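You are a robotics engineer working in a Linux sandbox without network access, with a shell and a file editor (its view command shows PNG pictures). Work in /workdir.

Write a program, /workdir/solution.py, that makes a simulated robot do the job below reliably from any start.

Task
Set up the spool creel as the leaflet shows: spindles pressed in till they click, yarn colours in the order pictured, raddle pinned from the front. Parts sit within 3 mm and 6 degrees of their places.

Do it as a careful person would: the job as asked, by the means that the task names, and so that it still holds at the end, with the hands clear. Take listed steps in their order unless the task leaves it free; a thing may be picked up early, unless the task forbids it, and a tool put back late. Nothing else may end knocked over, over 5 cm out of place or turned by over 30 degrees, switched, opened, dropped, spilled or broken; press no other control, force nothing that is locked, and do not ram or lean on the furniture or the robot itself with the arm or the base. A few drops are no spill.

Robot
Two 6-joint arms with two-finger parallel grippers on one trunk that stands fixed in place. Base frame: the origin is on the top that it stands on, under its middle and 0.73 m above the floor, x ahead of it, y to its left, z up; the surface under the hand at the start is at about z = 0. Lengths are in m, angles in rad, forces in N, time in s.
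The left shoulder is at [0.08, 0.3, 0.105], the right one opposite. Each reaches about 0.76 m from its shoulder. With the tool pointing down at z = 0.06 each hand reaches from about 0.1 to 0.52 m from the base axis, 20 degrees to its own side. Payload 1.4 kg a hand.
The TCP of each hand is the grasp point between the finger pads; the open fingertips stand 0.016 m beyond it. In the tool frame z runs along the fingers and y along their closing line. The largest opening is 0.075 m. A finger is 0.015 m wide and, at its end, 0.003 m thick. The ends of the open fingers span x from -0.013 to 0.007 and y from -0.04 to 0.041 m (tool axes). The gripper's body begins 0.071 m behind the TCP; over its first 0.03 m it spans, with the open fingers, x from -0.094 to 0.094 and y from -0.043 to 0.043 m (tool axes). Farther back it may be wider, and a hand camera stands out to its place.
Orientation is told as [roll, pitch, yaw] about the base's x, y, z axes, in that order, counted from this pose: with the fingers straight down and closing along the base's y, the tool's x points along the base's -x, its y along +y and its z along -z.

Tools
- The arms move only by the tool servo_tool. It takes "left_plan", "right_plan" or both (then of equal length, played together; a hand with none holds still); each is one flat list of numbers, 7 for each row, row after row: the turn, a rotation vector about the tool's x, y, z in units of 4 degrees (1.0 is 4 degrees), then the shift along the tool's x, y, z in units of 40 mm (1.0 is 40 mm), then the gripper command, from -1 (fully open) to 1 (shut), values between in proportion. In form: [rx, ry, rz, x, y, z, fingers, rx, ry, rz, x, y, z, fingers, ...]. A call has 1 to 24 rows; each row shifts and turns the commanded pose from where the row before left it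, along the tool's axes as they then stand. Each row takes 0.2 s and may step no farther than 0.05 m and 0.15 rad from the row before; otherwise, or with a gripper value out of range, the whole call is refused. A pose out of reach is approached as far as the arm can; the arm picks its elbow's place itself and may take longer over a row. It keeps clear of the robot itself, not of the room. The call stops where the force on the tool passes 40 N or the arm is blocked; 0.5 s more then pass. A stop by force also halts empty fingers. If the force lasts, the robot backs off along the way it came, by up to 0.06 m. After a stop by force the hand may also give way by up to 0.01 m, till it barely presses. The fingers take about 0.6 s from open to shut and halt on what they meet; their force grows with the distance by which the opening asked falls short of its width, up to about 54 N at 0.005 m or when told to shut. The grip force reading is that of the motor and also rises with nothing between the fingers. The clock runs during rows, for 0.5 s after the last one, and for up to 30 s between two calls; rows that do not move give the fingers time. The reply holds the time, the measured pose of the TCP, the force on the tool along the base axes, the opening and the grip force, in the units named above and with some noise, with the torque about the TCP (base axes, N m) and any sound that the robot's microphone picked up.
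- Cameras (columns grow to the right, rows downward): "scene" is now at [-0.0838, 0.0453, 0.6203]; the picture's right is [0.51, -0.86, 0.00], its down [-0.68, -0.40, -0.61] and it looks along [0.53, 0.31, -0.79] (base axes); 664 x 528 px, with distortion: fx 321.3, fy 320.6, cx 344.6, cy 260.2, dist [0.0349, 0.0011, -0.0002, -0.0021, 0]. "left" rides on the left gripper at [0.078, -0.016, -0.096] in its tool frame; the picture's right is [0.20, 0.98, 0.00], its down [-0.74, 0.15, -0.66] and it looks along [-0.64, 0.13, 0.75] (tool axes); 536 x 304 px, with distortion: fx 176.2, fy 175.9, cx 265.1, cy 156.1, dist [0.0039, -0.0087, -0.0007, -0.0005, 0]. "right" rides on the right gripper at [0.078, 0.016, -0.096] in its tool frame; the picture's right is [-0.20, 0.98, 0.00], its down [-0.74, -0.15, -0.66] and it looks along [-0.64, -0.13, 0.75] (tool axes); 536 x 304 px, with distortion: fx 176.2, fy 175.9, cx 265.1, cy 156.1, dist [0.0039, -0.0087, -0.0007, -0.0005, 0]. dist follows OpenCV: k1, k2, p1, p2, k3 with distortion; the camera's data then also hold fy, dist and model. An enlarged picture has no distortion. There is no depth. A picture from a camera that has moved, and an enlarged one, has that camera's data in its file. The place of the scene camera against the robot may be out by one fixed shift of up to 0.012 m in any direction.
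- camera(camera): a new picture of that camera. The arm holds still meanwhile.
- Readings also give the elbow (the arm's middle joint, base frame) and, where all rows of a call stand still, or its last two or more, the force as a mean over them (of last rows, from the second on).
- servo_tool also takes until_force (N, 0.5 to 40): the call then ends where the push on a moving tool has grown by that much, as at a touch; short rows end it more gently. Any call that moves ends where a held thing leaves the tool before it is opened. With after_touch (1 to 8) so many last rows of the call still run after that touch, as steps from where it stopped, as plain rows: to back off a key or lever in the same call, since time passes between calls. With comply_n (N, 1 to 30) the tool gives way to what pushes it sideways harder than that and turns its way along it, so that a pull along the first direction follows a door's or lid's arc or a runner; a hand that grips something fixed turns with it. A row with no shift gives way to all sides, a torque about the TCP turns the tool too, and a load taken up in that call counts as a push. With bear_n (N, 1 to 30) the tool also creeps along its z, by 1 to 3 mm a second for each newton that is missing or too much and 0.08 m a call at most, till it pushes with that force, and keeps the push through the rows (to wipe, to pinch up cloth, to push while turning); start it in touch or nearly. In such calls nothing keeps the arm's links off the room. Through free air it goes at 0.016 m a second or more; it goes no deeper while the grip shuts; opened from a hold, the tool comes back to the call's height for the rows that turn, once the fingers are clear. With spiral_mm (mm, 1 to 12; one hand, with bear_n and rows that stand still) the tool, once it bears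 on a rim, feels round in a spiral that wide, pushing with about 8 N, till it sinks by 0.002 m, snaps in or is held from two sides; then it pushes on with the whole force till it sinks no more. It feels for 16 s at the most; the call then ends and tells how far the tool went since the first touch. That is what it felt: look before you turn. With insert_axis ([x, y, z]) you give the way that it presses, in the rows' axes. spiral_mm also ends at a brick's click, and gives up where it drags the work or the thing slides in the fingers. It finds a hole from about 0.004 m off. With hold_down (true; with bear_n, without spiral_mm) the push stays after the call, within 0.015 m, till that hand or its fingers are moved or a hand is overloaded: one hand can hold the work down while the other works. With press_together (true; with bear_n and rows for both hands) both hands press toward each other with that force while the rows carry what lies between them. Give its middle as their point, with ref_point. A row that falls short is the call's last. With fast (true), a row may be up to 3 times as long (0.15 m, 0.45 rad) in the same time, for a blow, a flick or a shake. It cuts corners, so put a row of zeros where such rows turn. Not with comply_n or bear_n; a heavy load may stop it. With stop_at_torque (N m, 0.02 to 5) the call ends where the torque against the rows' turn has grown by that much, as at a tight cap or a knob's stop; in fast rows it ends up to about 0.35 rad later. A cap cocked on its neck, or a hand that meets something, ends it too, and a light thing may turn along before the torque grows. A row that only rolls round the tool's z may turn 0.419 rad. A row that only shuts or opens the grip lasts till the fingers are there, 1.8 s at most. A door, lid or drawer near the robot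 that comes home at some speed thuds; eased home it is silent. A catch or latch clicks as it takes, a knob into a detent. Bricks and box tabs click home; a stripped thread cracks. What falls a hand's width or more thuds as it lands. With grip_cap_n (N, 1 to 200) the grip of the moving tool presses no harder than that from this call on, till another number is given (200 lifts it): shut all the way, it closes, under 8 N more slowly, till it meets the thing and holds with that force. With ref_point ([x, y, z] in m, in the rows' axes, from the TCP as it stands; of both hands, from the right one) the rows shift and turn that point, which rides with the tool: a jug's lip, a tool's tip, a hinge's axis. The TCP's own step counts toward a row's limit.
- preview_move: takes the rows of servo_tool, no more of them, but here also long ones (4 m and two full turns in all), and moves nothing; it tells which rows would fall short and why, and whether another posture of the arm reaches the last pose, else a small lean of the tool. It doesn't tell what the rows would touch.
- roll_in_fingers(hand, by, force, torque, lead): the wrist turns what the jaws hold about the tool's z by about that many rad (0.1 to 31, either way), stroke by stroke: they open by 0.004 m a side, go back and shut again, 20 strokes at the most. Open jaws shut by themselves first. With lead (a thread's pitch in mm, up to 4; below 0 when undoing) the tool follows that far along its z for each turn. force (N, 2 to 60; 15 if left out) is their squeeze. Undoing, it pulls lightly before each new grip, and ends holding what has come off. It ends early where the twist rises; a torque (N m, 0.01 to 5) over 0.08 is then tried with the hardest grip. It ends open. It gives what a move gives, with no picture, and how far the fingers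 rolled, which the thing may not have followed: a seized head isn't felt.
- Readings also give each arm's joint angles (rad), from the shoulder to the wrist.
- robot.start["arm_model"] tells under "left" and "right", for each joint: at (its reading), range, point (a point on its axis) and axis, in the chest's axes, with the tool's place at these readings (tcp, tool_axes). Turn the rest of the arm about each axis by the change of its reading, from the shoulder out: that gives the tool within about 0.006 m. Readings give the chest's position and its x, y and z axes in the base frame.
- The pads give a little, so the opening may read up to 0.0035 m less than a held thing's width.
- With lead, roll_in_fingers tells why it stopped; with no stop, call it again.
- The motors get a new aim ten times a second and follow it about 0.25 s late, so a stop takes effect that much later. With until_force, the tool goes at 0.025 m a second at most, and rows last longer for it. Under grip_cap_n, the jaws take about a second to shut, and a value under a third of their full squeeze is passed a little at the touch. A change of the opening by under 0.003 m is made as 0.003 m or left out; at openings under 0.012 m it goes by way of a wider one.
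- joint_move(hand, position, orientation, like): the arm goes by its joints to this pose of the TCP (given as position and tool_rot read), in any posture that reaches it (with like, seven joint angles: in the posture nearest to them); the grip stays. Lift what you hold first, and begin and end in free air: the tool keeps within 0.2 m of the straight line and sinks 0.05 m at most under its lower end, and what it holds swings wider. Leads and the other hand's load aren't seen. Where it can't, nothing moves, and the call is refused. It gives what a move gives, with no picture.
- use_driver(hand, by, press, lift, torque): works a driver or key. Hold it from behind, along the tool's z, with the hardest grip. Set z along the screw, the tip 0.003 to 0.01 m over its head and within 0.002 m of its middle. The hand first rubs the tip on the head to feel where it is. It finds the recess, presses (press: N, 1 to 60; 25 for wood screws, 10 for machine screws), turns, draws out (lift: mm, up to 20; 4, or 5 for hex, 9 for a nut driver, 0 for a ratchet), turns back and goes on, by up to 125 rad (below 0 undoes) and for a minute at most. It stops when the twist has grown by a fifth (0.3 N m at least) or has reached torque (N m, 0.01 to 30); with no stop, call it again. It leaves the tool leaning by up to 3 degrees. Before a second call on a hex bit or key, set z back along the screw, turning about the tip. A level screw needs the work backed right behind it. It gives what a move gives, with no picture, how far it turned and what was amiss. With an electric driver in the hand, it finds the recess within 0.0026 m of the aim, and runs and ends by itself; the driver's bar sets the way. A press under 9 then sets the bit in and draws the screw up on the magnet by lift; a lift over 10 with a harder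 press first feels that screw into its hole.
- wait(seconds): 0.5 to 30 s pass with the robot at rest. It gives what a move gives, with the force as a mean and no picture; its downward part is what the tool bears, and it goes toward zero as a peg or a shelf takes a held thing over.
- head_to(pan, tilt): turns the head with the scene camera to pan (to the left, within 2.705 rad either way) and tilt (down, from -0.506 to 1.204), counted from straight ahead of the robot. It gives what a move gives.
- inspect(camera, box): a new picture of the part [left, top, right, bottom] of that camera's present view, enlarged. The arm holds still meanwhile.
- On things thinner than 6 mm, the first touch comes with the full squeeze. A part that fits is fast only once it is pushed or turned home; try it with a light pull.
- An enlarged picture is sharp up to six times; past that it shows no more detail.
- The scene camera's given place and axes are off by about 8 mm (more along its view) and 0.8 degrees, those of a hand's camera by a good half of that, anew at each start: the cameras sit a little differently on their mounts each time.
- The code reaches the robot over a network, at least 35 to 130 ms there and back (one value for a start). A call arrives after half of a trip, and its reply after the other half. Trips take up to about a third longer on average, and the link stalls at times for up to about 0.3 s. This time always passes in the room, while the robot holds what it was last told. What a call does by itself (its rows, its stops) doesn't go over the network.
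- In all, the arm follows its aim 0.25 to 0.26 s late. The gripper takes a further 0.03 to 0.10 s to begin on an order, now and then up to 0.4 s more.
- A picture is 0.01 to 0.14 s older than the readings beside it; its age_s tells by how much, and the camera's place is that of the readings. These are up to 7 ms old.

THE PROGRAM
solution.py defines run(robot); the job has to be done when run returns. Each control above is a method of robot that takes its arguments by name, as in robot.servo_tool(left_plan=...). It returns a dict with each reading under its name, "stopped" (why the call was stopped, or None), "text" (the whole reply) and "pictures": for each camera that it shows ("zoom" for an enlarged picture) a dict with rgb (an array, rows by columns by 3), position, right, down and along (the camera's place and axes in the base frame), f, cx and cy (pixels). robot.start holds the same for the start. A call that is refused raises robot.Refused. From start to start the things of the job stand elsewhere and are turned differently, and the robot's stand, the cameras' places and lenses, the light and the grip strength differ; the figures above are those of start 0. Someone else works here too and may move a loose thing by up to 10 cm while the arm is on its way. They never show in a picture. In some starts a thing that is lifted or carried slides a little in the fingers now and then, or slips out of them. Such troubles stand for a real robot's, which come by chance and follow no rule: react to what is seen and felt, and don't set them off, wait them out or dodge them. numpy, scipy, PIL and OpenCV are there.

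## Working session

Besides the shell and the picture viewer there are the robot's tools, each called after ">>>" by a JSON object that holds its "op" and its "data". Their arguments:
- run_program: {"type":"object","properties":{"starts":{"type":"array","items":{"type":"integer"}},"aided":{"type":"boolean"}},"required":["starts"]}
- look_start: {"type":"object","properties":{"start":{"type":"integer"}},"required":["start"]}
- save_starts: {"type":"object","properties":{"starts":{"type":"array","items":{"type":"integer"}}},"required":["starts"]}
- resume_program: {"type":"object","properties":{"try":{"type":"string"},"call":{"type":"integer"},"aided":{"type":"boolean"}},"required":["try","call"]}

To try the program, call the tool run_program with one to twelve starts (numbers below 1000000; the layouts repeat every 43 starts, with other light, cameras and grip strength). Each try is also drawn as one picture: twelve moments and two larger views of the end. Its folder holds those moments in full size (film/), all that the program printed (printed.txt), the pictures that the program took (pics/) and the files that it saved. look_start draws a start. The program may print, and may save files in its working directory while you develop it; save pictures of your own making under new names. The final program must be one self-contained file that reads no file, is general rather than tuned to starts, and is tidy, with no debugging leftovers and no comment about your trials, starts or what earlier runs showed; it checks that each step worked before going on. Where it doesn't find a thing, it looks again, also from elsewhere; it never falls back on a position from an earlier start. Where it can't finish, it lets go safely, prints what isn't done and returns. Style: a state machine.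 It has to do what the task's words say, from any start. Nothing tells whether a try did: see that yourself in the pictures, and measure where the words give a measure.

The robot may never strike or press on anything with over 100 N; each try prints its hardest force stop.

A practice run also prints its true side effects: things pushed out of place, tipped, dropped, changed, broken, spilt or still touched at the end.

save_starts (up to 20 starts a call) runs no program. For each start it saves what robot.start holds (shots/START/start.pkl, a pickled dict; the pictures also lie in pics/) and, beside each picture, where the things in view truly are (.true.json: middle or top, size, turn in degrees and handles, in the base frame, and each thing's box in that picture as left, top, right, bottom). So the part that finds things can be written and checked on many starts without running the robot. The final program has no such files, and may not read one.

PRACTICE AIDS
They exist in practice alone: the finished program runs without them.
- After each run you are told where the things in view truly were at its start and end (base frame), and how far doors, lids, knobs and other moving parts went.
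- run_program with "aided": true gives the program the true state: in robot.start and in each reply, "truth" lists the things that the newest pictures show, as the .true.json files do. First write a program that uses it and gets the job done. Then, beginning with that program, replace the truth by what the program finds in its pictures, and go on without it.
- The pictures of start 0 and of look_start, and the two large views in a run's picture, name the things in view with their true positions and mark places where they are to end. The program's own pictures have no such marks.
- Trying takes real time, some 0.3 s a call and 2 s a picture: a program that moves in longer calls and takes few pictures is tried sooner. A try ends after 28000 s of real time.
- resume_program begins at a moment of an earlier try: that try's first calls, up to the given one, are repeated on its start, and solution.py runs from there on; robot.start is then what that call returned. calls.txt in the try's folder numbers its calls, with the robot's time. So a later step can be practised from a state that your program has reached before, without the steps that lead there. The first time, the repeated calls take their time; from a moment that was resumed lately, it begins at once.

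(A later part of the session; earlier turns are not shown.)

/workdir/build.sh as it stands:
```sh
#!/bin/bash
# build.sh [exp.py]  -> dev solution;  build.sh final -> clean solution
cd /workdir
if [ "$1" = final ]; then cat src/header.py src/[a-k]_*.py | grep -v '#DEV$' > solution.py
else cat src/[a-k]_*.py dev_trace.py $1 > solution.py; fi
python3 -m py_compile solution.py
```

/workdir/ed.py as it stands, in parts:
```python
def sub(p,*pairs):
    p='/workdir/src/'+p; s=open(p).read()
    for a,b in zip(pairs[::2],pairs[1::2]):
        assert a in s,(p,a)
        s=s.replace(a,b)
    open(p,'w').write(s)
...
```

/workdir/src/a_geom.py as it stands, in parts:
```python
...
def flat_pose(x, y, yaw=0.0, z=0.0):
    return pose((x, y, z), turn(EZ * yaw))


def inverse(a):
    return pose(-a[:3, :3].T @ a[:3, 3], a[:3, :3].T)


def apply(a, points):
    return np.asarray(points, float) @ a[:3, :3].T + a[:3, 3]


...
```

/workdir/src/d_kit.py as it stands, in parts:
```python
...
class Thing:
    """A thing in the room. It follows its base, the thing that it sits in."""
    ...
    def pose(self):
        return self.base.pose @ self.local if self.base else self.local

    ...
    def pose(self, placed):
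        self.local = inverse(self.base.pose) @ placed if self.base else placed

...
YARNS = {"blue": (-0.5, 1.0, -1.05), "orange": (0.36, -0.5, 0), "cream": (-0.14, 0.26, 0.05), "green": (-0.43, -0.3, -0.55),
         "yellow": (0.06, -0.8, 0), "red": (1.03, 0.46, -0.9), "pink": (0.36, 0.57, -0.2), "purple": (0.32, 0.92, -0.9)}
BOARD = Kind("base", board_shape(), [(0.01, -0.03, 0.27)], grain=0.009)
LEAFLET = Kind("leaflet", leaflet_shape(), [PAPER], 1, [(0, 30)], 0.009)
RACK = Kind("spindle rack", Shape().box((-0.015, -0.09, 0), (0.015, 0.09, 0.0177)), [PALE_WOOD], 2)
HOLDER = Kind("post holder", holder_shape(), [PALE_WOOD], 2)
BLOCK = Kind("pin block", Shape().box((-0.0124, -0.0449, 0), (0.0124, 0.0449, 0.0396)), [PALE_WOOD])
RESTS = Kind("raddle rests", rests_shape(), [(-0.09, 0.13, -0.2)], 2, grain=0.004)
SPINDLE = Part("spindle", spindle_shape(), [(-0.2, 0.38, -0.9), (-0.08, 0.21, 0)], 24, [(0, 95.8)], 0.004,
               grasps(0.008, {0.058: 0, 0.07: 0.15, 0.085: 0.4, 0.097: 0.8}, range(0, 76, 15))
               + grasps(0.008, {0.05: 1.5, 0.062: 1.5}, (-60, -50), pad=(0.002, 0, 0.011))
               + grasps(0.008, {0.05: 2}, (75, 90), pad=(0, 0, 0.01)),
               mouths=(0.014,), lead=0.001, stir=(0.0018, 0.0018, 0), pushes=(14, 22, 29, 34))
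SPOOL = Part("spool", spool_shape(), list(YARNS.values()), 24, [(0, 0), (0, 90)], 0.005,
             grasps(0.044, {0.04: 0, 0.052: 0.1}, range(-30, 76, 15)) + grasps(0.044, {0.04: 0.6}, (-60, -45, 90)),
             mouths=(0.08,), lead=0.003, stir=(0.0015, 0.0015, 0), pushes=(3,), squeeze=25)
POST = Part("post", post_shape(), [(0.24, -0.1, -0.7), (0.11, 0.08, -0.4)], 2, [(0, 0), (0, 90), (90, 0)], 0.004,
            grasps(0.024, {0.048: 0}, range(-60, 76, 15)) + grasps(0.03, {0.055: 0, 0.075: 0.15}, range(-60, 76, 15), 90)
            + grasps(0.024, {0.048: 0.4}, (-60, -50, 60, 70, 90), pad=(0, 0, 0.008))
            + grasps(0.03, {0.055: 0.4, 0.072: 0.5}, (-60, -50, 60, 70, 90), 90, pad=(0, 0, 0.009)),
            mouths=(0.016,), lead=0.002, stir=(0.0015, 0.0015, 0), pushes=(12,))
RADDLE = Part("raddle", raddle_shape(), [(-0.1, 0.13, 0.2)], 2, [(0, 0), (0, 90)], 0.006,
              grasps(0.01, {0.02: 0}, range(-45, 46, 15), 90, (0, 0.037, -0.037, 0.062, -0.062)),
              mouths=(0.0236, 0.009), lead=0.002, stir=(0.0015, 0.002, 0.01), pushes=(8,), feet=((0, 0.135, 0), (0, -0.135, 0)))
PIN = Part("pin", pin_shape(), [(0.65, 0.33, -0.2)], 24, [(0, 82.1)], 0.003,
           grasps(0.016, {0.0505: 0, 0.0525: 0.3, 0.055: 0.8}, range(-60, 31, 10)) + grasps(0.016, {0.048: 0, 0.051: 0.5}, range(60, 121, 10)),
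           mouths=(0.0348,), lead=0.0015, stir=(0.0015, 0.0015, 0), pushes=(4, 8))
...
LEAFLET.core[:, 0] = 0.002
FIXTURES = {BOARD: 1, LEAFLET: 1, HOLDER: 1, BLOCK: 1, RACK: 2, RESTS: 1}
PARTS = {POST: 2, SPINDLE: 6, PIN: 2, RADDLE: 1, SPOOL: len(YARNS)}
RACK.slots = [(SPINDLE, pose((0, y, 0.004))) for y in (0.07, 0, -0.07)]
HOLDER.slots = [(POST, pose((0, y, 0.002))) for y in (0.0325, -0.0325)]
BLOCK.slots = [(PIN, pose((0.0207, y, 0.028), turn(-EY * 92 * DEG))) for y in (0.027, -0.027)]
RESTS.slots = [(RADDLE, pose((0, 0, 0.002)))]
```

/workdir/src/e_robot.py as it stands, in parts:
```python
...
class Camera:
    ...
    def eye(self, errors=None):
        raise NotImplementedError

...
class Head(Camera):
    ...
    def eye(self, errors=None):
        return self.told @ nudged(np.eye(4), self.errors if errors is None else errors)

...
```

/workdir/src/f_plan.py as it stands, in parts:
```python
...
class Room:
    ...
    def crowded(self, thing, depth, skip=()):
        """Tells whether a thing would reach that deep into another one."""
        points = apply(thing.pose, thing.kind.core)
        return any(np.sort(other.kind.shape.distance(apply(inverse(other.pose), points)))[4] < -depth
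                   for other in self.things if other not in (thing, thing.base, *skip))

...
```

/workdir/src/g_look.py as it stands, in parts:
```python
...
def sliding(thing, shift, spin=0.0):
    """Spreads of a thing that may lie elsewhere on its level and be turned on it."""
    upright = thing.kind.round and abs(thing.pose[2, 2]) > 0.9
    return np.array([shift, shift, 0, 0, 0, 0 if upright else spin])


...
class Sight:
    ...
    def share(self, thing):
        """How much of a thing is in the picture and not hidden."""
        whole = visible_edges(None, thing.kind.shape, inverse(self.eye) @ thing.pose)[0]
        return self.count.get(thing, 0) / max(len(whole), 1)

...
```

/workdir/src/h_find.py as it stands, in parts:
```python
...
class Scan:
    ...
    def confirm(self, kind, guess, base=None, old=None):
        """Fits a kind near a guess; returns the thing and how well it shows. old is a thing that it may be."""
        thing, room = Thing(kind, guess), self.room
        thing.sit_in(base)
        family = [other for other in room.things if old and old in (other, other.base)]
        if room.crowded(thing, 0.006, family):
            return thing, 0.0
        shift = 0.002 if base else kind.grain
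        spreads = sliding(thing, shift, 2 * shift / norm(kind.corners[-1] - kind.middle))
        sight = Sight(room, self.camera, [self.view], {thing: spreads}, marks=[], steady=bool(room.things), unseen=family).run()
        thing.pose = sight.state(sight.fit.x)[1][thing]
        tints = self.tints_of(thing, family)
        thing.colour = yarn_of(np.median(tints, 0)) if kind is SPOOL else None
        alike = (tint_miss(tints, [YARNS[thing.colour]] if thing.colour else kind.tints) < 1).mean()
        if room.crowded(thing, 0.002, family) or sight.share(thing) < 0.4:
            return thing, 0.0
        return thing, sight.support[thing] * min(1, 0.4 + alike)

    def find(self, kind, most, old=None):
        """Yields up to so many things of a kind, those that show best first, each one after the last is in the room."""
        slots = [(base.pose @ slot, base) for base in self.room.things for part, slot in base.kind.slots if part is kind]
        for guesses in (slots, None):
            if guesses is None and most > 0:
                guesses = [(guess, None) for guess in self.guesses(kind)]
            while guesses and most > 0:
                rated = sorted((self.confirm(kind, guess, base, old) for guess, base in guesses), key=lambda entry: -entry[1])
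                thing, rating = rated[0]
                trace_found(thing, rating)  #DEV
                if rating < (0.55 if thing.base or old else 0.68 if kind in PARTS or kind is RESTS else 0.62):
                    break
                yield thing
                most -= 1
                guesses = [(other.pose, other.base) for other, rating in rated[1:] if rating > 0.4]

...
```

```bash
cd /workdir; cat src/k_job.py; cat stub.py; cat t_survey.py
```

```text
# ----------------------------------------------------------------------------------------------
# Keeping track of where everything is
# ----------------------------------------------------------------------------------------------

READY = np.array([0, -0.1, 0.03, 1.2, 0, 0])
PARKED = np.array([2.3, 0.4, -0.45, 1.45, 0, 0])
KIT_RADIUS = 0.65


class Workshop:
    """The robot and what it knows of its table."""

    def __init__(self, robot):
        self.arms = [Arm(robot, "left"), Arm(robot, "right")]
        self.head, self.room = Head(robot), Room(self.arms)
        self.hands = {arm: Hand(self.room, arm) for arm in self.arms}
        self.board = self.colours = None
        self.unseen = np.zeros((0, 3))

    def unfold(self):
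        """Lifts both hands over all that stands on the table and swings them out of the head's view."""
        for arm in self.arms:
            arm.sweep(READY, READY + PARKED * (arm.sign, 0, 0, 0, 0, 0), PARKED * (arm.sign, 1, 1, 1, 1, 1))

    def park(self, arm):
        if abs(arm.q[0]) < PARKED[0] - 0.1:
            self.hands[arm].travel(PARKED * (arm.sign, 1, 1, 1, 1, 1))

    def use(self, arm):
        """Makes room for an arm, sees to it that its errors are known, and returns its hand."""
        for other in self.arms:
            if other is not arm:
                self.park(other)
        if not arm.calibrated:
            self.calibrate(arm)
        return self.hands[arm]

    def calibrate(self, arm):
        """Learns an arm's errors from pictures of the known things, taken in several postures."""
        local = apply(inverse(self.board.pose), arm.stand[:3, 3])
        towards = apply(self.board.pose, (0, np.clip(local[1], -0.25, 0), 0)) - arm.stand[:3, 3]
        ahead = np.array([np.arctan2(towards[1], towards[0]), 0, 0, 0, 0, 0]) + (norm(towards) > 0.5) * np.array([0, 0.2, 0, -0.4, 0, 0])
        postures = [(0, -0.1, 0.05, 1.2, 0, 0), (0.2, 0.25, -0.2, 0.9, -0.4, 0.7), (-0.2, 0, 0.1, 0.9, 0.4, -0.7),
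                    (0, -0.3, 0.1, 1.2, 0, 0.3), (0.3, -0.2, 0, 1.3, 0, -0.3), (-0.3, -0.2, 0, 1.3, 0, 0)]
        good, fingers = 0, False
        for q in ahead + postures:
            while self.room.clearance(arm, q[None], WIDEST)[0] < FAR - 0.002 and q[1] > -0.5:
                q[1] -= 0.1
            self.hands[arm].travel(q)
            fingers = fingers or arm.fit_fingers(arm.picture(arm.size * (0.24, 0.3), arm.size * (0.75, 0.8)))
            sight = Sight(self.room, arm, [arm.picture()], marks=self.room.things).run()
            if sight.agrees():
                sight.keep()
                good += 1
            if good == 3:
                arm.calibrated = True
                return
        arm.covariance = arm.covariance + arm.first_covariance
        raise Lost(self.board)

    def find_board(self):
        """Searches the head's view for the base, from which everything else is then measured."""
        view = self.head.mosaic(3)
        self.room.things += itertools.islice(Scan(self.room, self.head, view, (0.3, 0), 0.8).find(BOARD, 1), 1)
        for self.board in self.room.things:
            Sight(self.room, self.head, [view], {self.board: sliding(self.board, 0.005, 0.02)}).run().keep()
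            self.forget_table()
            scan = self.review(self.head, view, self.board.middle, KIT_RADIUS)
            others = {thing: sliding(thing, 0.002, 0.02) for thing in self.room.things if thing is not self.board and not thing.base}
            Sight(self.room, self.head, [view], others, marks=[self.board]).run().keep()
            self.room.clutter = Clutter(scan)
            return True
        return False

    def forget_table(self):
        """Counts all of the table round the base that an arm can work on as not seen yet."""
        points = table_grid(self.board.middle, KIT_RADIUS, 0.03).reshape(-1, 3)
        away = np.min([norm(points - arm.stand[:3, 3], 1) for arm in self.arms], 0)
        behind = apply(inverse(self.board.pose), points)[:, 0] > 0.35
        self.unseen = points[(away > 0.08) & (away < 0.68) & (points[:, 0] > -0.03) & ~behind] + EZ * 0.03

    def review(self, camera, view, centre, radius):
        """Brings what is known of a part of the table up to date from a view."""
        room = self.room
        standing = [thing for thing in room.things if not any(thing is arm.held for arm in self.arms)]
        sight = Sight(room, camera, [view], marks=standing).run()
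        if sight.agrees():
            sight.keep()
        scan = Scan(room, camera, view, centre, radius)
        for thing in standing:
            if sight.misses(thing) and not thing.home and norm(thing.middle[:2] - centre[:2]) < radius + 0.1:
                self.follow(thing, scan)
        for kind, count in {**FIXTURES, **PARTS}.items():
            if kind in PARTS or not room.clutter or kind is LEAFLET:
                for thing in scan.find(kind, count - len(room.of(kind))):
                    room.things.append(thing)
        for leaflet in room.of(LEAFLET):
            self.colours = self.colours or scan.read_leaflet(leaflet)
        seen = room.shows(view, self.unseen, room.things) & (np.abs(self.unseen - centre)[:, :2].max(1) < radius)
        self.unseen = self.unseen[~seen]
        return scan

    def follow(self, thing, scan):
        """Finds a thing anew that doesn't show at its place; a part that isn't near is forgotten."""
        found, rating = scan.confirm(thing.kind, thing.pose, thing.base, thing)
        if rating < 0.6 and thing.kind in FIXTURES:
            found = next(scan.find(thing.kind, 1, thing), thing)
        if rating >= 0.6 or thing.kind in FIXTURES:
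            thing.pose = found.pose
        else:
            self.room.things.remove(thing)

    def relocate(self, fixture):
        """Finds a fixture that has been moved, with the head's camera or else with a hand's."""
        before = fixture.pose
        for arm in self.arms:
            self.park(arm)
        self.review(self.head, self.head.mosaic(3), fixture.middle, 0.2)
        if fixture.pose is before and any(arm.calibrated for arm in self.arms):
            self.look_at(fixture.middle)

    def look_at(self, target, radius=0.2):
        """Reviews the table round a point with a hand's camera; tells whether one could get there."""
        busy = [arm for arm in self.arms if arm.held]
        for arm in busy or sorted(self.arms, key=lambda one: norm(target - one.stand[:3, 3]) - 0.1 * one.calibrated):
            if len(self.room.viewpoints(arm, target, 0.3)):
                hand = self.use(arm)
                for q in self.room.viewpoints(arm, target, 0.3)[:3]:
                    if self.room.way(arm, q, arm.opening):
                        hand.travel(q)
                        self.review(arm, arm.mosaic(2), target, radius)
                        return True
        return False

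    def look_further(self, wanted):
        """Looks at the unseen part of the table that is most wanted; tells whether there was one.

        wanted gives a weight for each of some points.
        """
        weights = (norm(self.unseen[:, None] - self.unseen, -1) < 0.12) @ wanted(self.unseen)
        if weights.max(initial=0) < 3:
            return False
        target = self.unseen[weights.argmax()]
        self.unseen = self.unseen[norm(self.unseen - target, 1) > 0.05]
        if not self.look_at(target):
            self.unseen = self.unseen[norm(self.unseen - target, 1) > 0.1]
        return True


# ----------------------------------------------------------------------------------------------
# The job: a state machine. Each state is a method that returns the next state.
# ----------------------------------------------------------------------------------------------

PATIENCE = 8


class Job:
    def __init__(self, robot):
        self.robot, self.shop = robot, Workshop(robot)
        self.room = self.shop.room
        self.steps = []
        self.seat = self.part = self.hold = self.stopover = self.lost = None
        self.setbacks = self.searches = self.checks = 0

    @property
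    def seats(self):
        return [seat for step in self.steps for seat in step]

    @property
    def hand(self):
        return self.shop.hands[self.hold.arm]

    @property
    def holding(self):
        return self.hold is not None and self.hold.arm.held is not None

    def run(self, state):
        while state:
            trace_state(self, state)  #DEV
            try:
                state = state()
            except (Setback, self.robot.Refused) as trouble:
                state = self.note_setback(trouble, state)

    def note_setback(self, trouble, state):
        print(f"Setback in '{state.__name__}': {trouble}")
        note('SETBACK', state.__name__, trouble)  #DEV
        self.setbacks += 1
        self.lost = getattr(trouble, "thing", self.lost)
        if self.seat:
            self.seat.setbacks += 1
        if state in (self.give_up, self.finish):
            return self.report
        if self.setbacks > 5 * PATIENCE or (self.seat.setbacks if self.seat else self.setbacks) > PATIENCE:
            return self.give_up
        return self.recover if self.shop.board else self.survey

    def survey(self):
        """Finds the kit with the head's camera, turning the head until the base is in view."""
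        shop = self.shop
        shop.unfold()
        for pan in (None, 0.0, 0.8, -0.8):
            if pan is not None:
                shop.head.turn_to(pan, 0.95)
            if shop.find_board():
                return self.look_round
        return self.give_up

    def look_round(self):
        """Looks into the corners near the parts that were hidden from the head, and reads the leaflet."""
        shop = self.shop
        middles = np.array([thing.middle for thing in self.room.things if thing.kind in PARTS or thing is shop.board])
        if shop.look_further(lambda points: 1.0 * (norm(points[:, None] - middles, -1).min(1, initial=1) < 0.2)):
            return self.look_round
        if not shop.colours:
            leaflets = [apply(leaflet.pose, on_leaflet(np.zeros((1, 2)))[0]) for leaflet in self.room.of(LEAFLET)]
            shop.look_at(leaflets[0] if leaflets else apply(shop.board.pose, (0.2, 0, 0.05)), 0.3)
        if not shop.colours:
            raise Setback("the leaflet can't be read")
        self.steps = seats_as_pictured(shop.board, shop.colours)
        return self.choose

    def choose(self):
        """Takes up the next seat of the leaflet's first step that isn't done."""
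        waiting = next(filter(None, ([seat for seat in step if not seat.part] for step in self.steps)), None)
        if not waiting:
            return self.check_all
        self.seat = min(waiting, key=lambda seat: seat.setbacks)
        return self.plan if any(map(self.seat.takes, self.room.things)) else self.search

    def search(self):
        """Looks for a part for the seat: where it was last, then from the head, then all over the table."""
        shop = self.shop

        def found():
            return any(map(self.seat.takes, self.room.things))

        last = self.part.middle * (1, 1, 0) if self.part and self.seat.takes(self.part) else None
        if last is not None and shop.look_at(last + EZ * 0.03) and found():
            return self.plan
        for arm in shop.arms:
            shop.park(arm)
        shop.review(shop.head, shop.head.mosaic(3), shop.board.middle, KIT_RADIUS)
        hidden = shop.unseen
        shop.forget_table()
        centre = last if last is not None else hidden.mean(0) if len(hidden) else shop.board.middle
        while not found() and shop.look_further(lambda points: 1 / (0.5 + 2 * norm(points - centre, 1))):
            pass
        if not found():
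            self.seat.setbacks += PATIENCE // 2
            raise Setback(f"no part for the {self.seat.name} is to be found")
        return self.plan

    def plan(self):
        """Chooses the part, the arm and the grasp, with a stopover on the table if no grasp suits both ends."""
        room, seat = self.room, self.seat
        parts = sorted(filter(seat.takes, room.things), key=lambda part: norm(part.middle - seat.pose()[:3, 3]))[:4]
        ways = [(arm, grasp, grasp.cost + 0.4 * (abs(arm.q[0]) > 2) + arm.trouble[seat, k])
                for arm in room.arms for k, grasp in enumerate(seat.kind.grasps)]
        endings = [(cost + room.hold(arm, parts[0], grasp, seat.place()).cost, arm, grasp) for arm, grasp, cost in ways]
        endings = sorted((ending for ending in endings if ending[0] < np.inf), key=lambda ending: ending[0])
        best, self.stopover = np.inf, None
        for (cost, arm, grasp), part in itertools.product(endings, parts):
            if cost + 0.6 < best:
                hold = room.hold(arm, part, grasp, source_of(part, room), True)
                if cost + hold.cost < best:
                    best, self.part, self.hold = cost + hold.cost, part, hold
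        if best > 9 and endings:
            best = self.plan_stopover(parts, ways, endings, best)
        if best == np.inf:
            raise Setback(f"no grasp gets a part to the {seat.name}")
        note('CHOOSE', seat.name, self.hold.arm.name, describe(self.hold.grasp), 'cost %.1f' % best, 'via' if self.stopover else '')  #DEV
        return self.reach

    def plan_stopover(self, parts, ways, endings, best):
        room = self.room
        for part in parts[:2]:
            starts = [(cost, room.hold(arm, part, grasp, source_of(part, room), True)) for arm, grasp, cost in ways]
            starts = sorted(((cost + hold.cost, hold) for cost, hold in starts if hold.cost < np.inf), key=lambda start: start[0])[:6]
            for place in stopovers(part, room) if starts else ():
                first, hold = min(((cost + room.hold(hold.arm, part, hold.grasp, place).cost, hold) for cost, hold in starts), key=lambda start: start[0])
                if first + endings[0][0] < best:
                    second = min(cost + room.hold(arm, part, grasp, place, True).cost for cost, arm, grasp in endings[:12])
                    if first + second < best:
                        best, self.part, self.hold, self.stopover = first + second, part, hold, place
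        return best

    def reach(self):
        """Brings the open fingers before the part and measures it from there."""
        hold, part = self.hold, self.part
        hand = self.shop.use(hold.arm)
        part.pose = hold.tool @ inverse(hold.grasp.tool)
        hold.arm.trouble[self.seat, [grasp is hold.grasp for grasp in part.kind.grasps].index(True)] += 0.5
        hand.travel(hold.arm.joints(hold.tool @ pose(-EZ * STANDOFF)), hold.grasp.width + SLACK)
        hand.size_up(part)
        if self.room.hold(hold.arm, part, hold.grasp, source_of(part, self.room), True).cost == np.inf:
            raise Setback(f"there is no room for the fingers at the {part.name}")
        return self.grasp

    def grasp(self):
        self.hand.grasp(self.part, self.hold.grasp, source_of(self.part, self.room))
        return self.set_down if self.stopover else self.carry

    def carry(self):
        """Takes the part, as it now sits in the fingers, to just before its seat."""
        arm, seat = self.hold.arm, self.seat
        hold = self.room.hold(arm, self.part, self.hold.grasp, seat.place(), grip=arm.grip)
        if hold.cost == np.inf:
            return self.set_down
        seat.spin = seat.spin @ pose(rotation=(inverse(seat.pose()) @ hold.tool @ arm.grip)[:3, :3])
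        self.hand.travel(arm.joints(shifted(hold.tool, seat.place().way)))
        return self.insert

    def insert(self):
        self.hand.insert(self.seat)
        return self.release

    def release(self):
        """Lets go of the seated part and checks that it stays home."""
        seat, part = self.seat, self.part
        self.hand.let_go(self.hold.grasp.width + RELEASE)
        part.sit_in(seat.board)
        if not self.hand.check_seated(seat, part):
            raise Setback(f"the {part.name} is not home")
        seat.part, part.home = part, True
        return self.choose

    def set_down(self):
        """Puts the held part on the table, from where it is taken anew."""
        arm, grasp = self.hold.arm, self.hold.grasp
        places = itertools.chain([self.stopover] if self.stopover else [], stopovers(self.part, self.room))
        holds = ((self.room.hold(arm, self.part, grasp, place, grip=arm.grip), place) for place in places)
        hold, place = next(((hold, place) for hold, place in holds if hold.cost < 6), (None, None))
        self.stopover = None
        if not hold:
            raise Setback(f"there is no place to put the {self.part.name} down")
        self.hand.travel(arm.joints(shifted(hold.tool, place.way)))
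        self.hand.set_down(hold.tool @ arm.grip, grasp.width + SLACK)
        return self.choose if self.seat.setbacks <= PATIENCE else self.finish

    def recover(self):
        """Gets the hand clear, finds out what it holds and where a lost thing is, and goes on from there."""
        shop, lost, self.lost = self.shop, self.lost, None
        for hand in shop.hands.values():
            slipped = hand.get_clear()
            lost = slipped or lost
        if lost and lost.kind in PARTS and not lost.home:
            lost.sit_in(None)
            self.room.things[:] = [thing for thing in self.room.things if thing is not lost]
        if lost:
            shop.look_at(lost.middle * (1, 1, 0) + EZ * 0.03) if lost.kind in PARTS else shop.relocate(lost)
        if self.holding:
            self.hand.check_grip()
            return self.carry if self.seat.setbacks % 3 and not self.stopover else self.set_down
        return self.choose if self.steps else self.look_round

    def check_all(self):
        """Parks the arms and checks from the head that every part is still in its seat."""
        shop = self.shop
        self.seat = None
        for arm in shop.arms:
            shop.park(arm)
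        sight = Sight(self.room, shop.head, [shop.head.picture_of(shop.board.corners(), 0.12)], marks=self.room.things).run()
        note('CHECK', {seat.name: (round(sight.support.get(seat.part, 0), 2), round(sight.share(seat.part), 1)) for seat in self.seats})  #DEV
        return self.finish

    def give_up(self):
        """Puts down what is held."""
        if self.holding:
            self.seat.setbacks += PATIENCE
            self.hand.get_clear()
        if self.holding:
            self.set_down()
        return self.finish

    def finish(self):
        for arm in self.shop.arms:
            if not arm.held:
                self.shop.park(arm)
        return self.report

    def report(self):
        missing = [seat.name for seat in self.seats if not seat.part] if self.steps else ["all of it"]
        print("Not done: " + ", ".join(missing) if missing else "The creel is set up.")


def run(robot):
    job = Job(robot)
    job.run(job.survey)
import json,pickle
def truth(s):
    T={}
    for c in ['scene','left','right']:
        for t in json.load(open(f'/workdir/shots/{s%43}/pics/000_{c}.true.json'))['things']: T[(t['name'],tuple(t['centre']))]=t
    return list(T.values())
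def true_things(s):
    T=truth(s); s%=43
    pin=[t['centre'] for t in T if t['name']=='locking pin']
    bx=pin[0][0]+0.062; by=round((pin[0][1]+0.353-0.01)/0.05)*0.05+0.01 if len(pin)==2 or s!=99 else 0
    B=flat_pose(bx,by)
    out=[Thing(k,B@flat_pose(x,y)) for k,x,y in [(BOARD,0,0),(RACK,.055,-.3),(RACK,.125,-.3),(HOLDER,-.065,-.2575),(BLOCK,-.0575,-.38),(RESTS,.15,0)]]
    out+=[Thing(SPINDLE,B@flat_pose(x,y,0,0.004)) for x in (.055,.125) for y in (-.23,-.3,-.37)]
    out+=[Thing(PIN,B@pose((-0.0368,y,0.028),turn(EY*-92*DEG))) for y in (-.353,-.407)]
    for t in T:
        c=np.array(t['centre'])
        if 'warp' in t['name']: out.append(Thing(SPOOL,flat_pose(c[0],c[1]),t['name'].split()[0]))
        if 'raddle' in t['name']: out.append(Thing(RADDLE,flat_pose(c[0],c[1],(t['yaw']+90)*DEG,c[2]-0.025)))
        if 'post' in t['name'] and t['tilt']==0: out.append(Thing(POST,flat_pose(c[0],c[1],(t['yaw']+90)*DEG)))
    return B,out
import sys,os
os.chdir('/tmp'); exec(open('/workdir/solution.py').read()); exec(open('/workdir/stub.py').read())
def note(*a): print(*a) if a[0] in('FOUND','   found?','leaflet') and '-v' in sys.argv else None
class R: pass
ims=[]
for s in [int(a) for a in sys.argv[1:] if a[0]!='-']:
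    r=R(); r.start=pickle.load(open(f'/workdir/shots/{s}/start.pkl','rb')); w=Workshop(r)
    rgb,f,c,eye,qs=pickle.load(open(f'/workdir/runs/039_start{s}/mosaic.pkl','rb'))
    for a,q in zip(w.arms,qs): a.q=q
    w.head.mosaic=lambda n: View(rgb,f,c,eye); t0=time.time(); w.find_board(); B,T=true_things(s)
    print(s,'%.0fs'%(time.time()-t0),w.colours,dict(collections.Counter(t.kind.name for t in w.room.things)),'unseen',len(w.unseen))
    M=B@inverse(w.board.pose)
    print('   ',' '.join('%.1f'%min([norm(apply(M,t.middle)-u.middle)*1000 for u in T if u.kind is t.kind]+[99]) for t in w.room.things))
    h=(w.room.clutter.distances==0).sum(-1)[::-1,::-1]; im=cv2.cvtColor(cv2.resize(np.uint8(h*10),None,fx=3,fy=3,interpolation=0),cv2.COLOR_GRAY2BGR)
    px=lambda p:tuple(int(v) for v in (np.array(h.shape)*3-(p-w.room.clutter.origin)[:2]*300)[::-1])
    for t in w.room.things: cv2.circle(im,px(t.middle),3,(0,255,0),-1)
    for p in w.unseen: cv2.circle(im,px(p),1,(0,0,255),-1)
    ims.append(im)
cv2.imwrite('/workdir/view/a.png',np.hstack(ims))
```

```bash
cd /workdir; python3 - <<'E'
s=open('stub.py').read()
s=s.replace("if 'warp' in t['name']: out.append(Thing(SPOOL,flat_pose(c[0],c[1]),t['name'].split()[0]))","if 'warp' in t['name']: out.append(Thing(SPOOL,flat_pose(c[0],c[1]))); out[-1].colour=t['name'].split()[0]")
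open('stub.py','w').write(s)
E
./build.sh; time python3 t_survey.py 36 15 5
```

```text
36 50s None {'base': 1, 'leaflet': 1, 'post holder': 1, 'pin block': 1, 'spindle rack': 2, 'post': 1, 'spindle': 6, 'pin': 2, 'raddle': 1, 'spool': 6} unseen 118
    0.0 99.0 0.8 1.0 0.8 0.9 0.8 0.5 0.6 1.0 0.9 0.2 0.2 1.2 0.8 4.9 0.2 0.1 72.3 0.6 76.0 0.2
15 48s ['blue', 'orange', 'cream', 'green', 'yellow', 'red'] {'base': 1, 'leaflet': 1, 'post holder': 1, 'pin block': 1, 'spindle rack': 2, 'post': 2, 'spindle': 6, 'pin': 2, 'raddle': 1, 'spool': 8} unseen 91
    0.0 99.0 0.2 0.3 0.2 0.5 0.4 99.0 0.4 0.5 0.3 0.3 0.5 0.6 0.5 1.0 4.4 0.6 75.4 0.1 0.1 69.3 76.3 0.8 0.7
5 42s ['blue', 'orange', 'cream', 'green', 'yellow', 'red'] {'base': 1, 'leaflet': 1, 'post holder': 1, 'pin block': 1, 'spindle rack': 2, 'post': 2, 'spindle': 6, 'pin': 2, 'raddle': 1, 'spool': 5} unseen 95
    0.0 99.0 0.5 0.6 0.5 0.5 1.1 1.2 0.7 0.3 0.1 0.6 0.3 0.1 0.8 1.2 3.7 0.9 0.7 0.8 88.1 0.5
real	2m20.634s
user	2m24.186s
sys	0m1.499s
```

View /workdir/view/a.png

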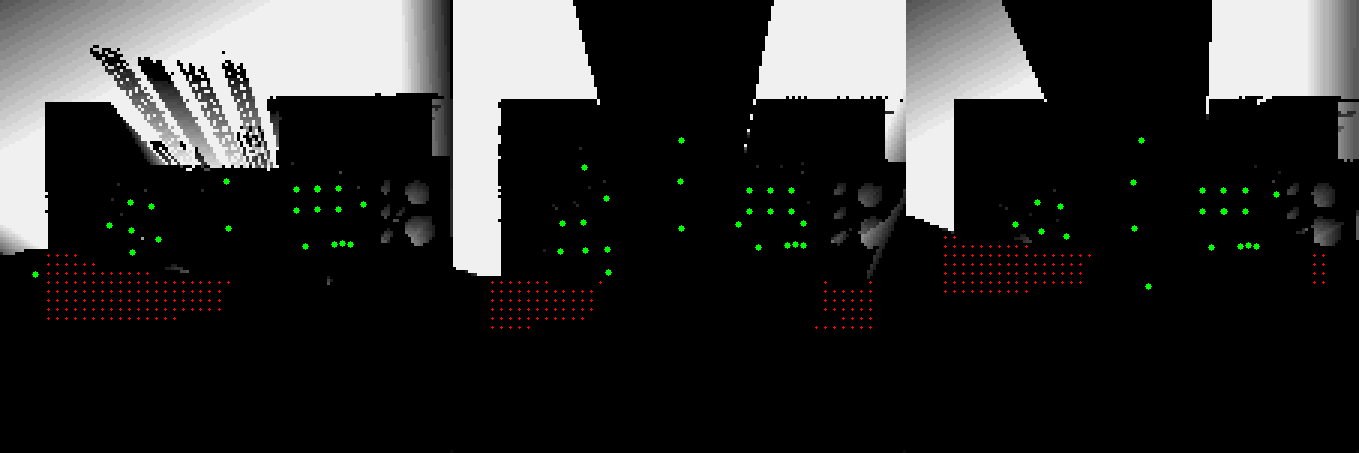

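```bash
cd /workdir; time python3 t_survey.py 36 15 -v | cut -c1-110
```

```text
FOUND base 0.91 [294. 365.  12.] yaw 1  
FOUND leaflet 1.00 [ 140. 1004.  125.] yaw -33  
FOUND post holder 0.94 [233. 105.   9.] yaw 1  
FOUND pin block 0.84 [243. -18.  20.] yaw 1  
FOUND spindle rack 0.78 [355.  64.   9.] yaw -179  
FOUND spindle rack 0.68 [425.  65.   9.] yaw 1  
   found? raddle rests 0.54 [840. 460.   9.] yaw 15  
   found? post 0.09 [238.  75.  45.] yaw 2  in post holder
FOUND post 0.89 [375. -88.  43.] yaw 24  
FOUND post 0.66 [132.  39.  12.] yaw -54 lying 
FOUND spindle 0.86 [355.  64.  57.] yaw -179  in spindle rack
FOUND spindle 0.91 [425.  65.  57.] yaw 1  in spindle rack
FOUND spindle 0.84 [427.  -5.  57.] yaw 1  in spindle rack
FOUND spindle 0.83 [356.  -6.  57.] yaw -179  in spindle rack
FOUND spindle 0.82 [424. 135.  57.] yaw 1  in spindle rack
FOUND spindle 0.77 [354. 134.  57.] yaw -179  in spindle rack
FOUND pin 0.74 [239. -46.  27.] yaw -179 lying in pin block
FOUND pin 0.73 [238.   9.  27.] yaw -179 lying in pin block
FOUND raddle 0.78 [449. 368.  24.] yaw 1  
FOUND red spool 0.85 [367. 618.  34.] yaw 0  
FOUND cream spool 0.86 [379. 690.  34.] yaw 0  
FOUND purple spool 0.83 [214. 682.  34.] yaw 0  
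FOUND blue spool 0.82 [286. 684.  34.] yaw 0  
FOUND pink spool 0.87 [302. 758.  34.] yaw 0  
FOUND yellow spool 0.76 [258. 596.  34.] yaw 0  
   found? cream spool 0.58 [795. 440.  22.] yaw 81 lying 
36 46s None {'base': 1, 'leaflet': 1, 'post holder': 1, 'pin block': 1, 'spindle rack': 2, 'post': 1, 'spindle
    0.0 99.0 0.8 1.0 0.8 0.9 0.8 0.5 0.6 1.0 0.9 0.2 0.2 1.2 0.8 4.9 0.2 0.1 72.3 0.6 76.0 0.2
FOUND base 0.93 [302. 100.  12.] yaw 0  
FOUND leaflet 0.77 [596.  98. 125.] yaw -8  
FOUND post holder 0.89 [ 239. -158.    9.] yaw 0  
FOUND pin block 0.79 [ 247. -280.   20.] yaw 0  
FOUND spindle rack 0.76 [ 359. -200.    9.] yaw -180  
FOUND spindle rack 0.73 [ 429. -199.    9.] yaw 0  
   found? raddle rests 0.56 [460. 102.   9.] yaw 5  
   found? post 0.06 [ 243. -128.   45.] yaw -2  in post holder
FOUND post 0.90 [ 317. -307.   43.] yaw 2  
FOUND post 0.69 [314. -93.  12.] yaw 94 lying 
FOUND spindle 0.93 [ 429. -269.   57.] yaw 0  in spindle rack
FOUND spindle 0.88 [ 359. -269.   57.] yaw -180  in spindle rack
FOUND spindle 0.88 [ 429. -199.   57.] yaw 0  in spindle rack
FOUND spindle 0.83 [ 429. -129.   57.] yaw 0  in spindle rack
FOUND spindle 0.77 [ 359. -129.   57.] yaw -180  in spindle rack
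FOUND spindle 0.75 [ 359. -199.   57.] yaw -180  in spindle rack
FOUND pin 0.72 [ 243. -307.   27.] yaw -179 lying in pin block
FOUND pin 0.73 [ 243. -254.   27.] yaw 178 lying in pin block
FOUND raddle 0.87 [457. 101.  24.] yaw 0  
FOUND blue spool 0.88 [322. 426.  34.] yaw 0  
FOUND purple spool 0.88 [227. 420.  34.] yaw 0  
FOUND red spool 0.87 [403. 347.  34.] yaw 0  
FOUND green spool 0.86 [226. 502.  34.] yaw 0  
FOUND pink spool 0.86 [316. 495.  34.] yaw 0  
FOUND orange spool 0.85 [153. 342.  34.] yaw 0  
FOUND yellow spool 0.80 [230. 345.  34.] yaw 0  
FOUND cream spool 0.74 [504. 422.  34.] yaw 0  
leaflet ['blue', 'orange', 'cream', 'green', 'yellow', 'red'] [0.7  0.88 0.41 0.44 0.49 0.37]
15 48s ['blue', 'orange', 'cream', 'green', 'yellow', 'red'] {'base': 1, 'leaflet': 1, 'post holder': 1, 'pin 
    0.0 99.0 0.2 0.3 0.2 0.5 0.4 99.0 0.4 0.5 0.3 0.3 0.5 0.6 0.5 1.0 4.4 0.6 75.4 0.1 0.1 69.3 76.3 0.8 0.7
real	1m34.372s
user	1m36.680s
sys	0m1.267s
```

```bash
cd /workdir; cat ed.py; python3 - <<'E'
from ed import *
sub('d_kit.py','''FIXTURES = {BOARD: 1, LEAFLET: 1, HOLDER: 1, BLOCK: 1, RACK: 2, RESTS: 1}
PARTS = {POST: 2, SPINDLE: 6, PIN: 2, RADDLE: 1, SPOOL: len(YARNS)}
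''','''KIT = {BOARD: 1, LEAFLET: 1, HOLDER: 1, BLOCK: 1, RACK: 2, POST: 2, SPINDLE: 6, PIN: 2, RADDLE: 1, RESTS: 1, SPOOL: len(YARNS)}
PARTS = [kind for kind in KIT if isinstance(kind, Part)]
FIXTURES = [kind for kind in KIT if kind not in PARTS]
''','''RESTS.slots = [(RADDLE, pose((0, 0, 0.002)))]
''','')
sub('k_job.py','{**FIXTURES, **PARTS}.items()','KIT.items()')
sub('g_look.py','''    """Spreads of a thing that may lie elsewhere on its level and be turned on it."""
    upright = thing.kind.round and abs(thing.pose[2, 2]) > 0.9
    return np.array([shift, shift, 0, 0, 0, 0 if upright else spin])''','''    """Spreads of a thing that may lie elsewhere on its level and be turned on it. The raddle's rests raise it a little."""
    upright = thing.kind.round and abs(thing.pose[2, 2]) > 0.9
    return np.array([shift, shift, 0.0015 * (thing.kind is RADDLE), 0, 0, 0 if upright else spin])''')
sub('h_find.py','''        if room.crowded(thing, 0.002, family) or sight.share(thing) < 0.4:
''','''        from_behind = kind is LEAFLET and apply(inverse(thing.pose), self.view.eye[:3, 3])[0] > -0.1
        if room.crowded(thing, 0.002, family) or sight.share(thing) < 0.4 or from_behind:
''','0.68 if kind in PARTS or kind is RESTS else 0.62','0.68 if kind in PARTS else 0.62')
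E
./build.sh; python3 t_survey.py 36 -v | grep -E "leaflet|rests|raddle|post|^36"| cut -c1-110
```

```text
def sub(p,*pairs):
    p='/workdir/src/'+p; s=open(p).read()
    for a,b in zip(pairs[::2],pairs[1::2]):
        assert a in s,(p,a)
        s=s.replace(a,b)
    open(p,'w').write(s)
def between(p,a,b,new):
    p='/workdir/src/'+p; s=open(p).read(); i=s.index(a); j=s.index(b,i) if b else len(s); open(p,'w').write(s[:i]+new+s[j:])
FOUND leaflet 0.80 [593. 411. 125.] yaw -2  
FOUND post holder 0.94 [233. 105.   9.] yaw 1  
   found? post 0.09 [238.  75.  45.] yaw 2  in post holder
FOUND post 0.89 [375. -88.  43.] yaw 24  
FOUND post 0.66 [132.  39.  12.] yaw -54 lying 
FOUND raddle 0.79 [447. 367.  26.] yaw 1  
FOUND raddle rests 0.72 [445. 366.   9.] yaw 1  
leaflet ['blue', 'orange', 'cream', 'green', 'yellow', 'red'] [0.3  0.78 0.15 0.11 0.41 0.43]
36 42s ['blue', 'orange', 'cream', 'green', 'yellow', 'red'] {'base': 1, 'leaflet': 1, 'post holder': 1, 'pin 
```

>>> {"op": "run_program", "data": {"starts": [0]}}

```text
start 0: the program ran to its end; ended at 1094 s after 944 calls; force stops 0; side effects: none; picture: runs/040_start0/film.png
truly, at the start (base frame, m): blue warp spool middle [0.327, 0.695, 0.034], turned -92.0 degrees; orange warp spool middle [0.136, 0.556, 0.034], turned -98.0 degrees; cream warp spool middle [0.49, 0.687, 0.034], turned -93.0 degrees; green warp spool middle [0.102, 0.663, 0.034], turned 119.0 degrees; yellow warp spool middle [0.268, 0.574, 0.034], turned -91.0 degrees; red warp spool middle [0.506, 0.609, 0.034], turned 124.0 degrees; forked post middle [0.45, -0.089, 0.043], turned 79.0 degrees; forked post middle [0.247, -0.087, 0.043], turned 136.0 degrees; raddle middle [0.458, 0.36, 0.027], turned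 -90.0 degrees; locking pin middle [0.246, 0.007, 0.028], turned -90.0 degrees; locking pin middle [0.246, -0.047, 0.028], turned -90.0 degrees; spool spindle middle [0.363, 0.13, 0.057], turned -90.0 degrees; spool spindle middle [0.363, 0.06, 0.057], turned -90.0 degrees; spool spindle middle [0.363, -0.01, 0.057], turned -90.0 degrees; spool spindle middle [0.433, 0.13, 0.057], turned -90.0 degrees; spool spindle middle [0.433, 0.06, 0.057], turned -90.0 degrees
truly, at the end (base frame, m): blue warp spool middle [0.367, 0.485, 0.07], turned 177.0 degrees; orange warp spool middle [0.308, 0.435, 0.07], turned -128.0 degrees; cream warp spool middle [0.367, 0.385, 0.07], turned -93.0 degrees; green warp spool middle [0.309, 0.335, 0.07], turned 74.0 degrees; yellow warp spool middle [0.366, 0.285, 0.07], turned -151.0 degrees; red warp spool middle [0.307, 0.235, 0.07], turned 110.0 degrees; forked post middle [0.246, 0.495, 0.051], turned 90.0 degrees; forked post middle [0.246, 0.225, 0.051], turned 90.0 degrees; raddle middle [0.246, 0.359, 0.085], turned -90.0 degrees; locking pin middle [0.237, 0.225, 0.081], turned -81.0 degrees; locking pin middle [0.239, 0.494, 0.081], turned -90.0 degrees; spool spindle middle [0.366, 0.385, 0.063], turned -44.0 degrees; spool spindle middle [0.366, 0.285, 0.063], turned -45.0 degrees; spool spindle middle [0.308, 0.435, 0.063], turned -15.0 degrees; spool spindle middle [0.366, 0.485, 0.063], turned -45.0 degrees; spool spindle middle [0.308, 0.335, 0.063], turned -45.0 degrees
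Setback in 'insert': the spindle doesn't go home
Setback in 'insert': the spindle doesn't go home
Setback in 'insert': the spindle doesn't go home
Setback in 'set_down': there is no place to put the spindle down
Setback in 'insert': the raddle doesn't go home
The creel is set up.
```

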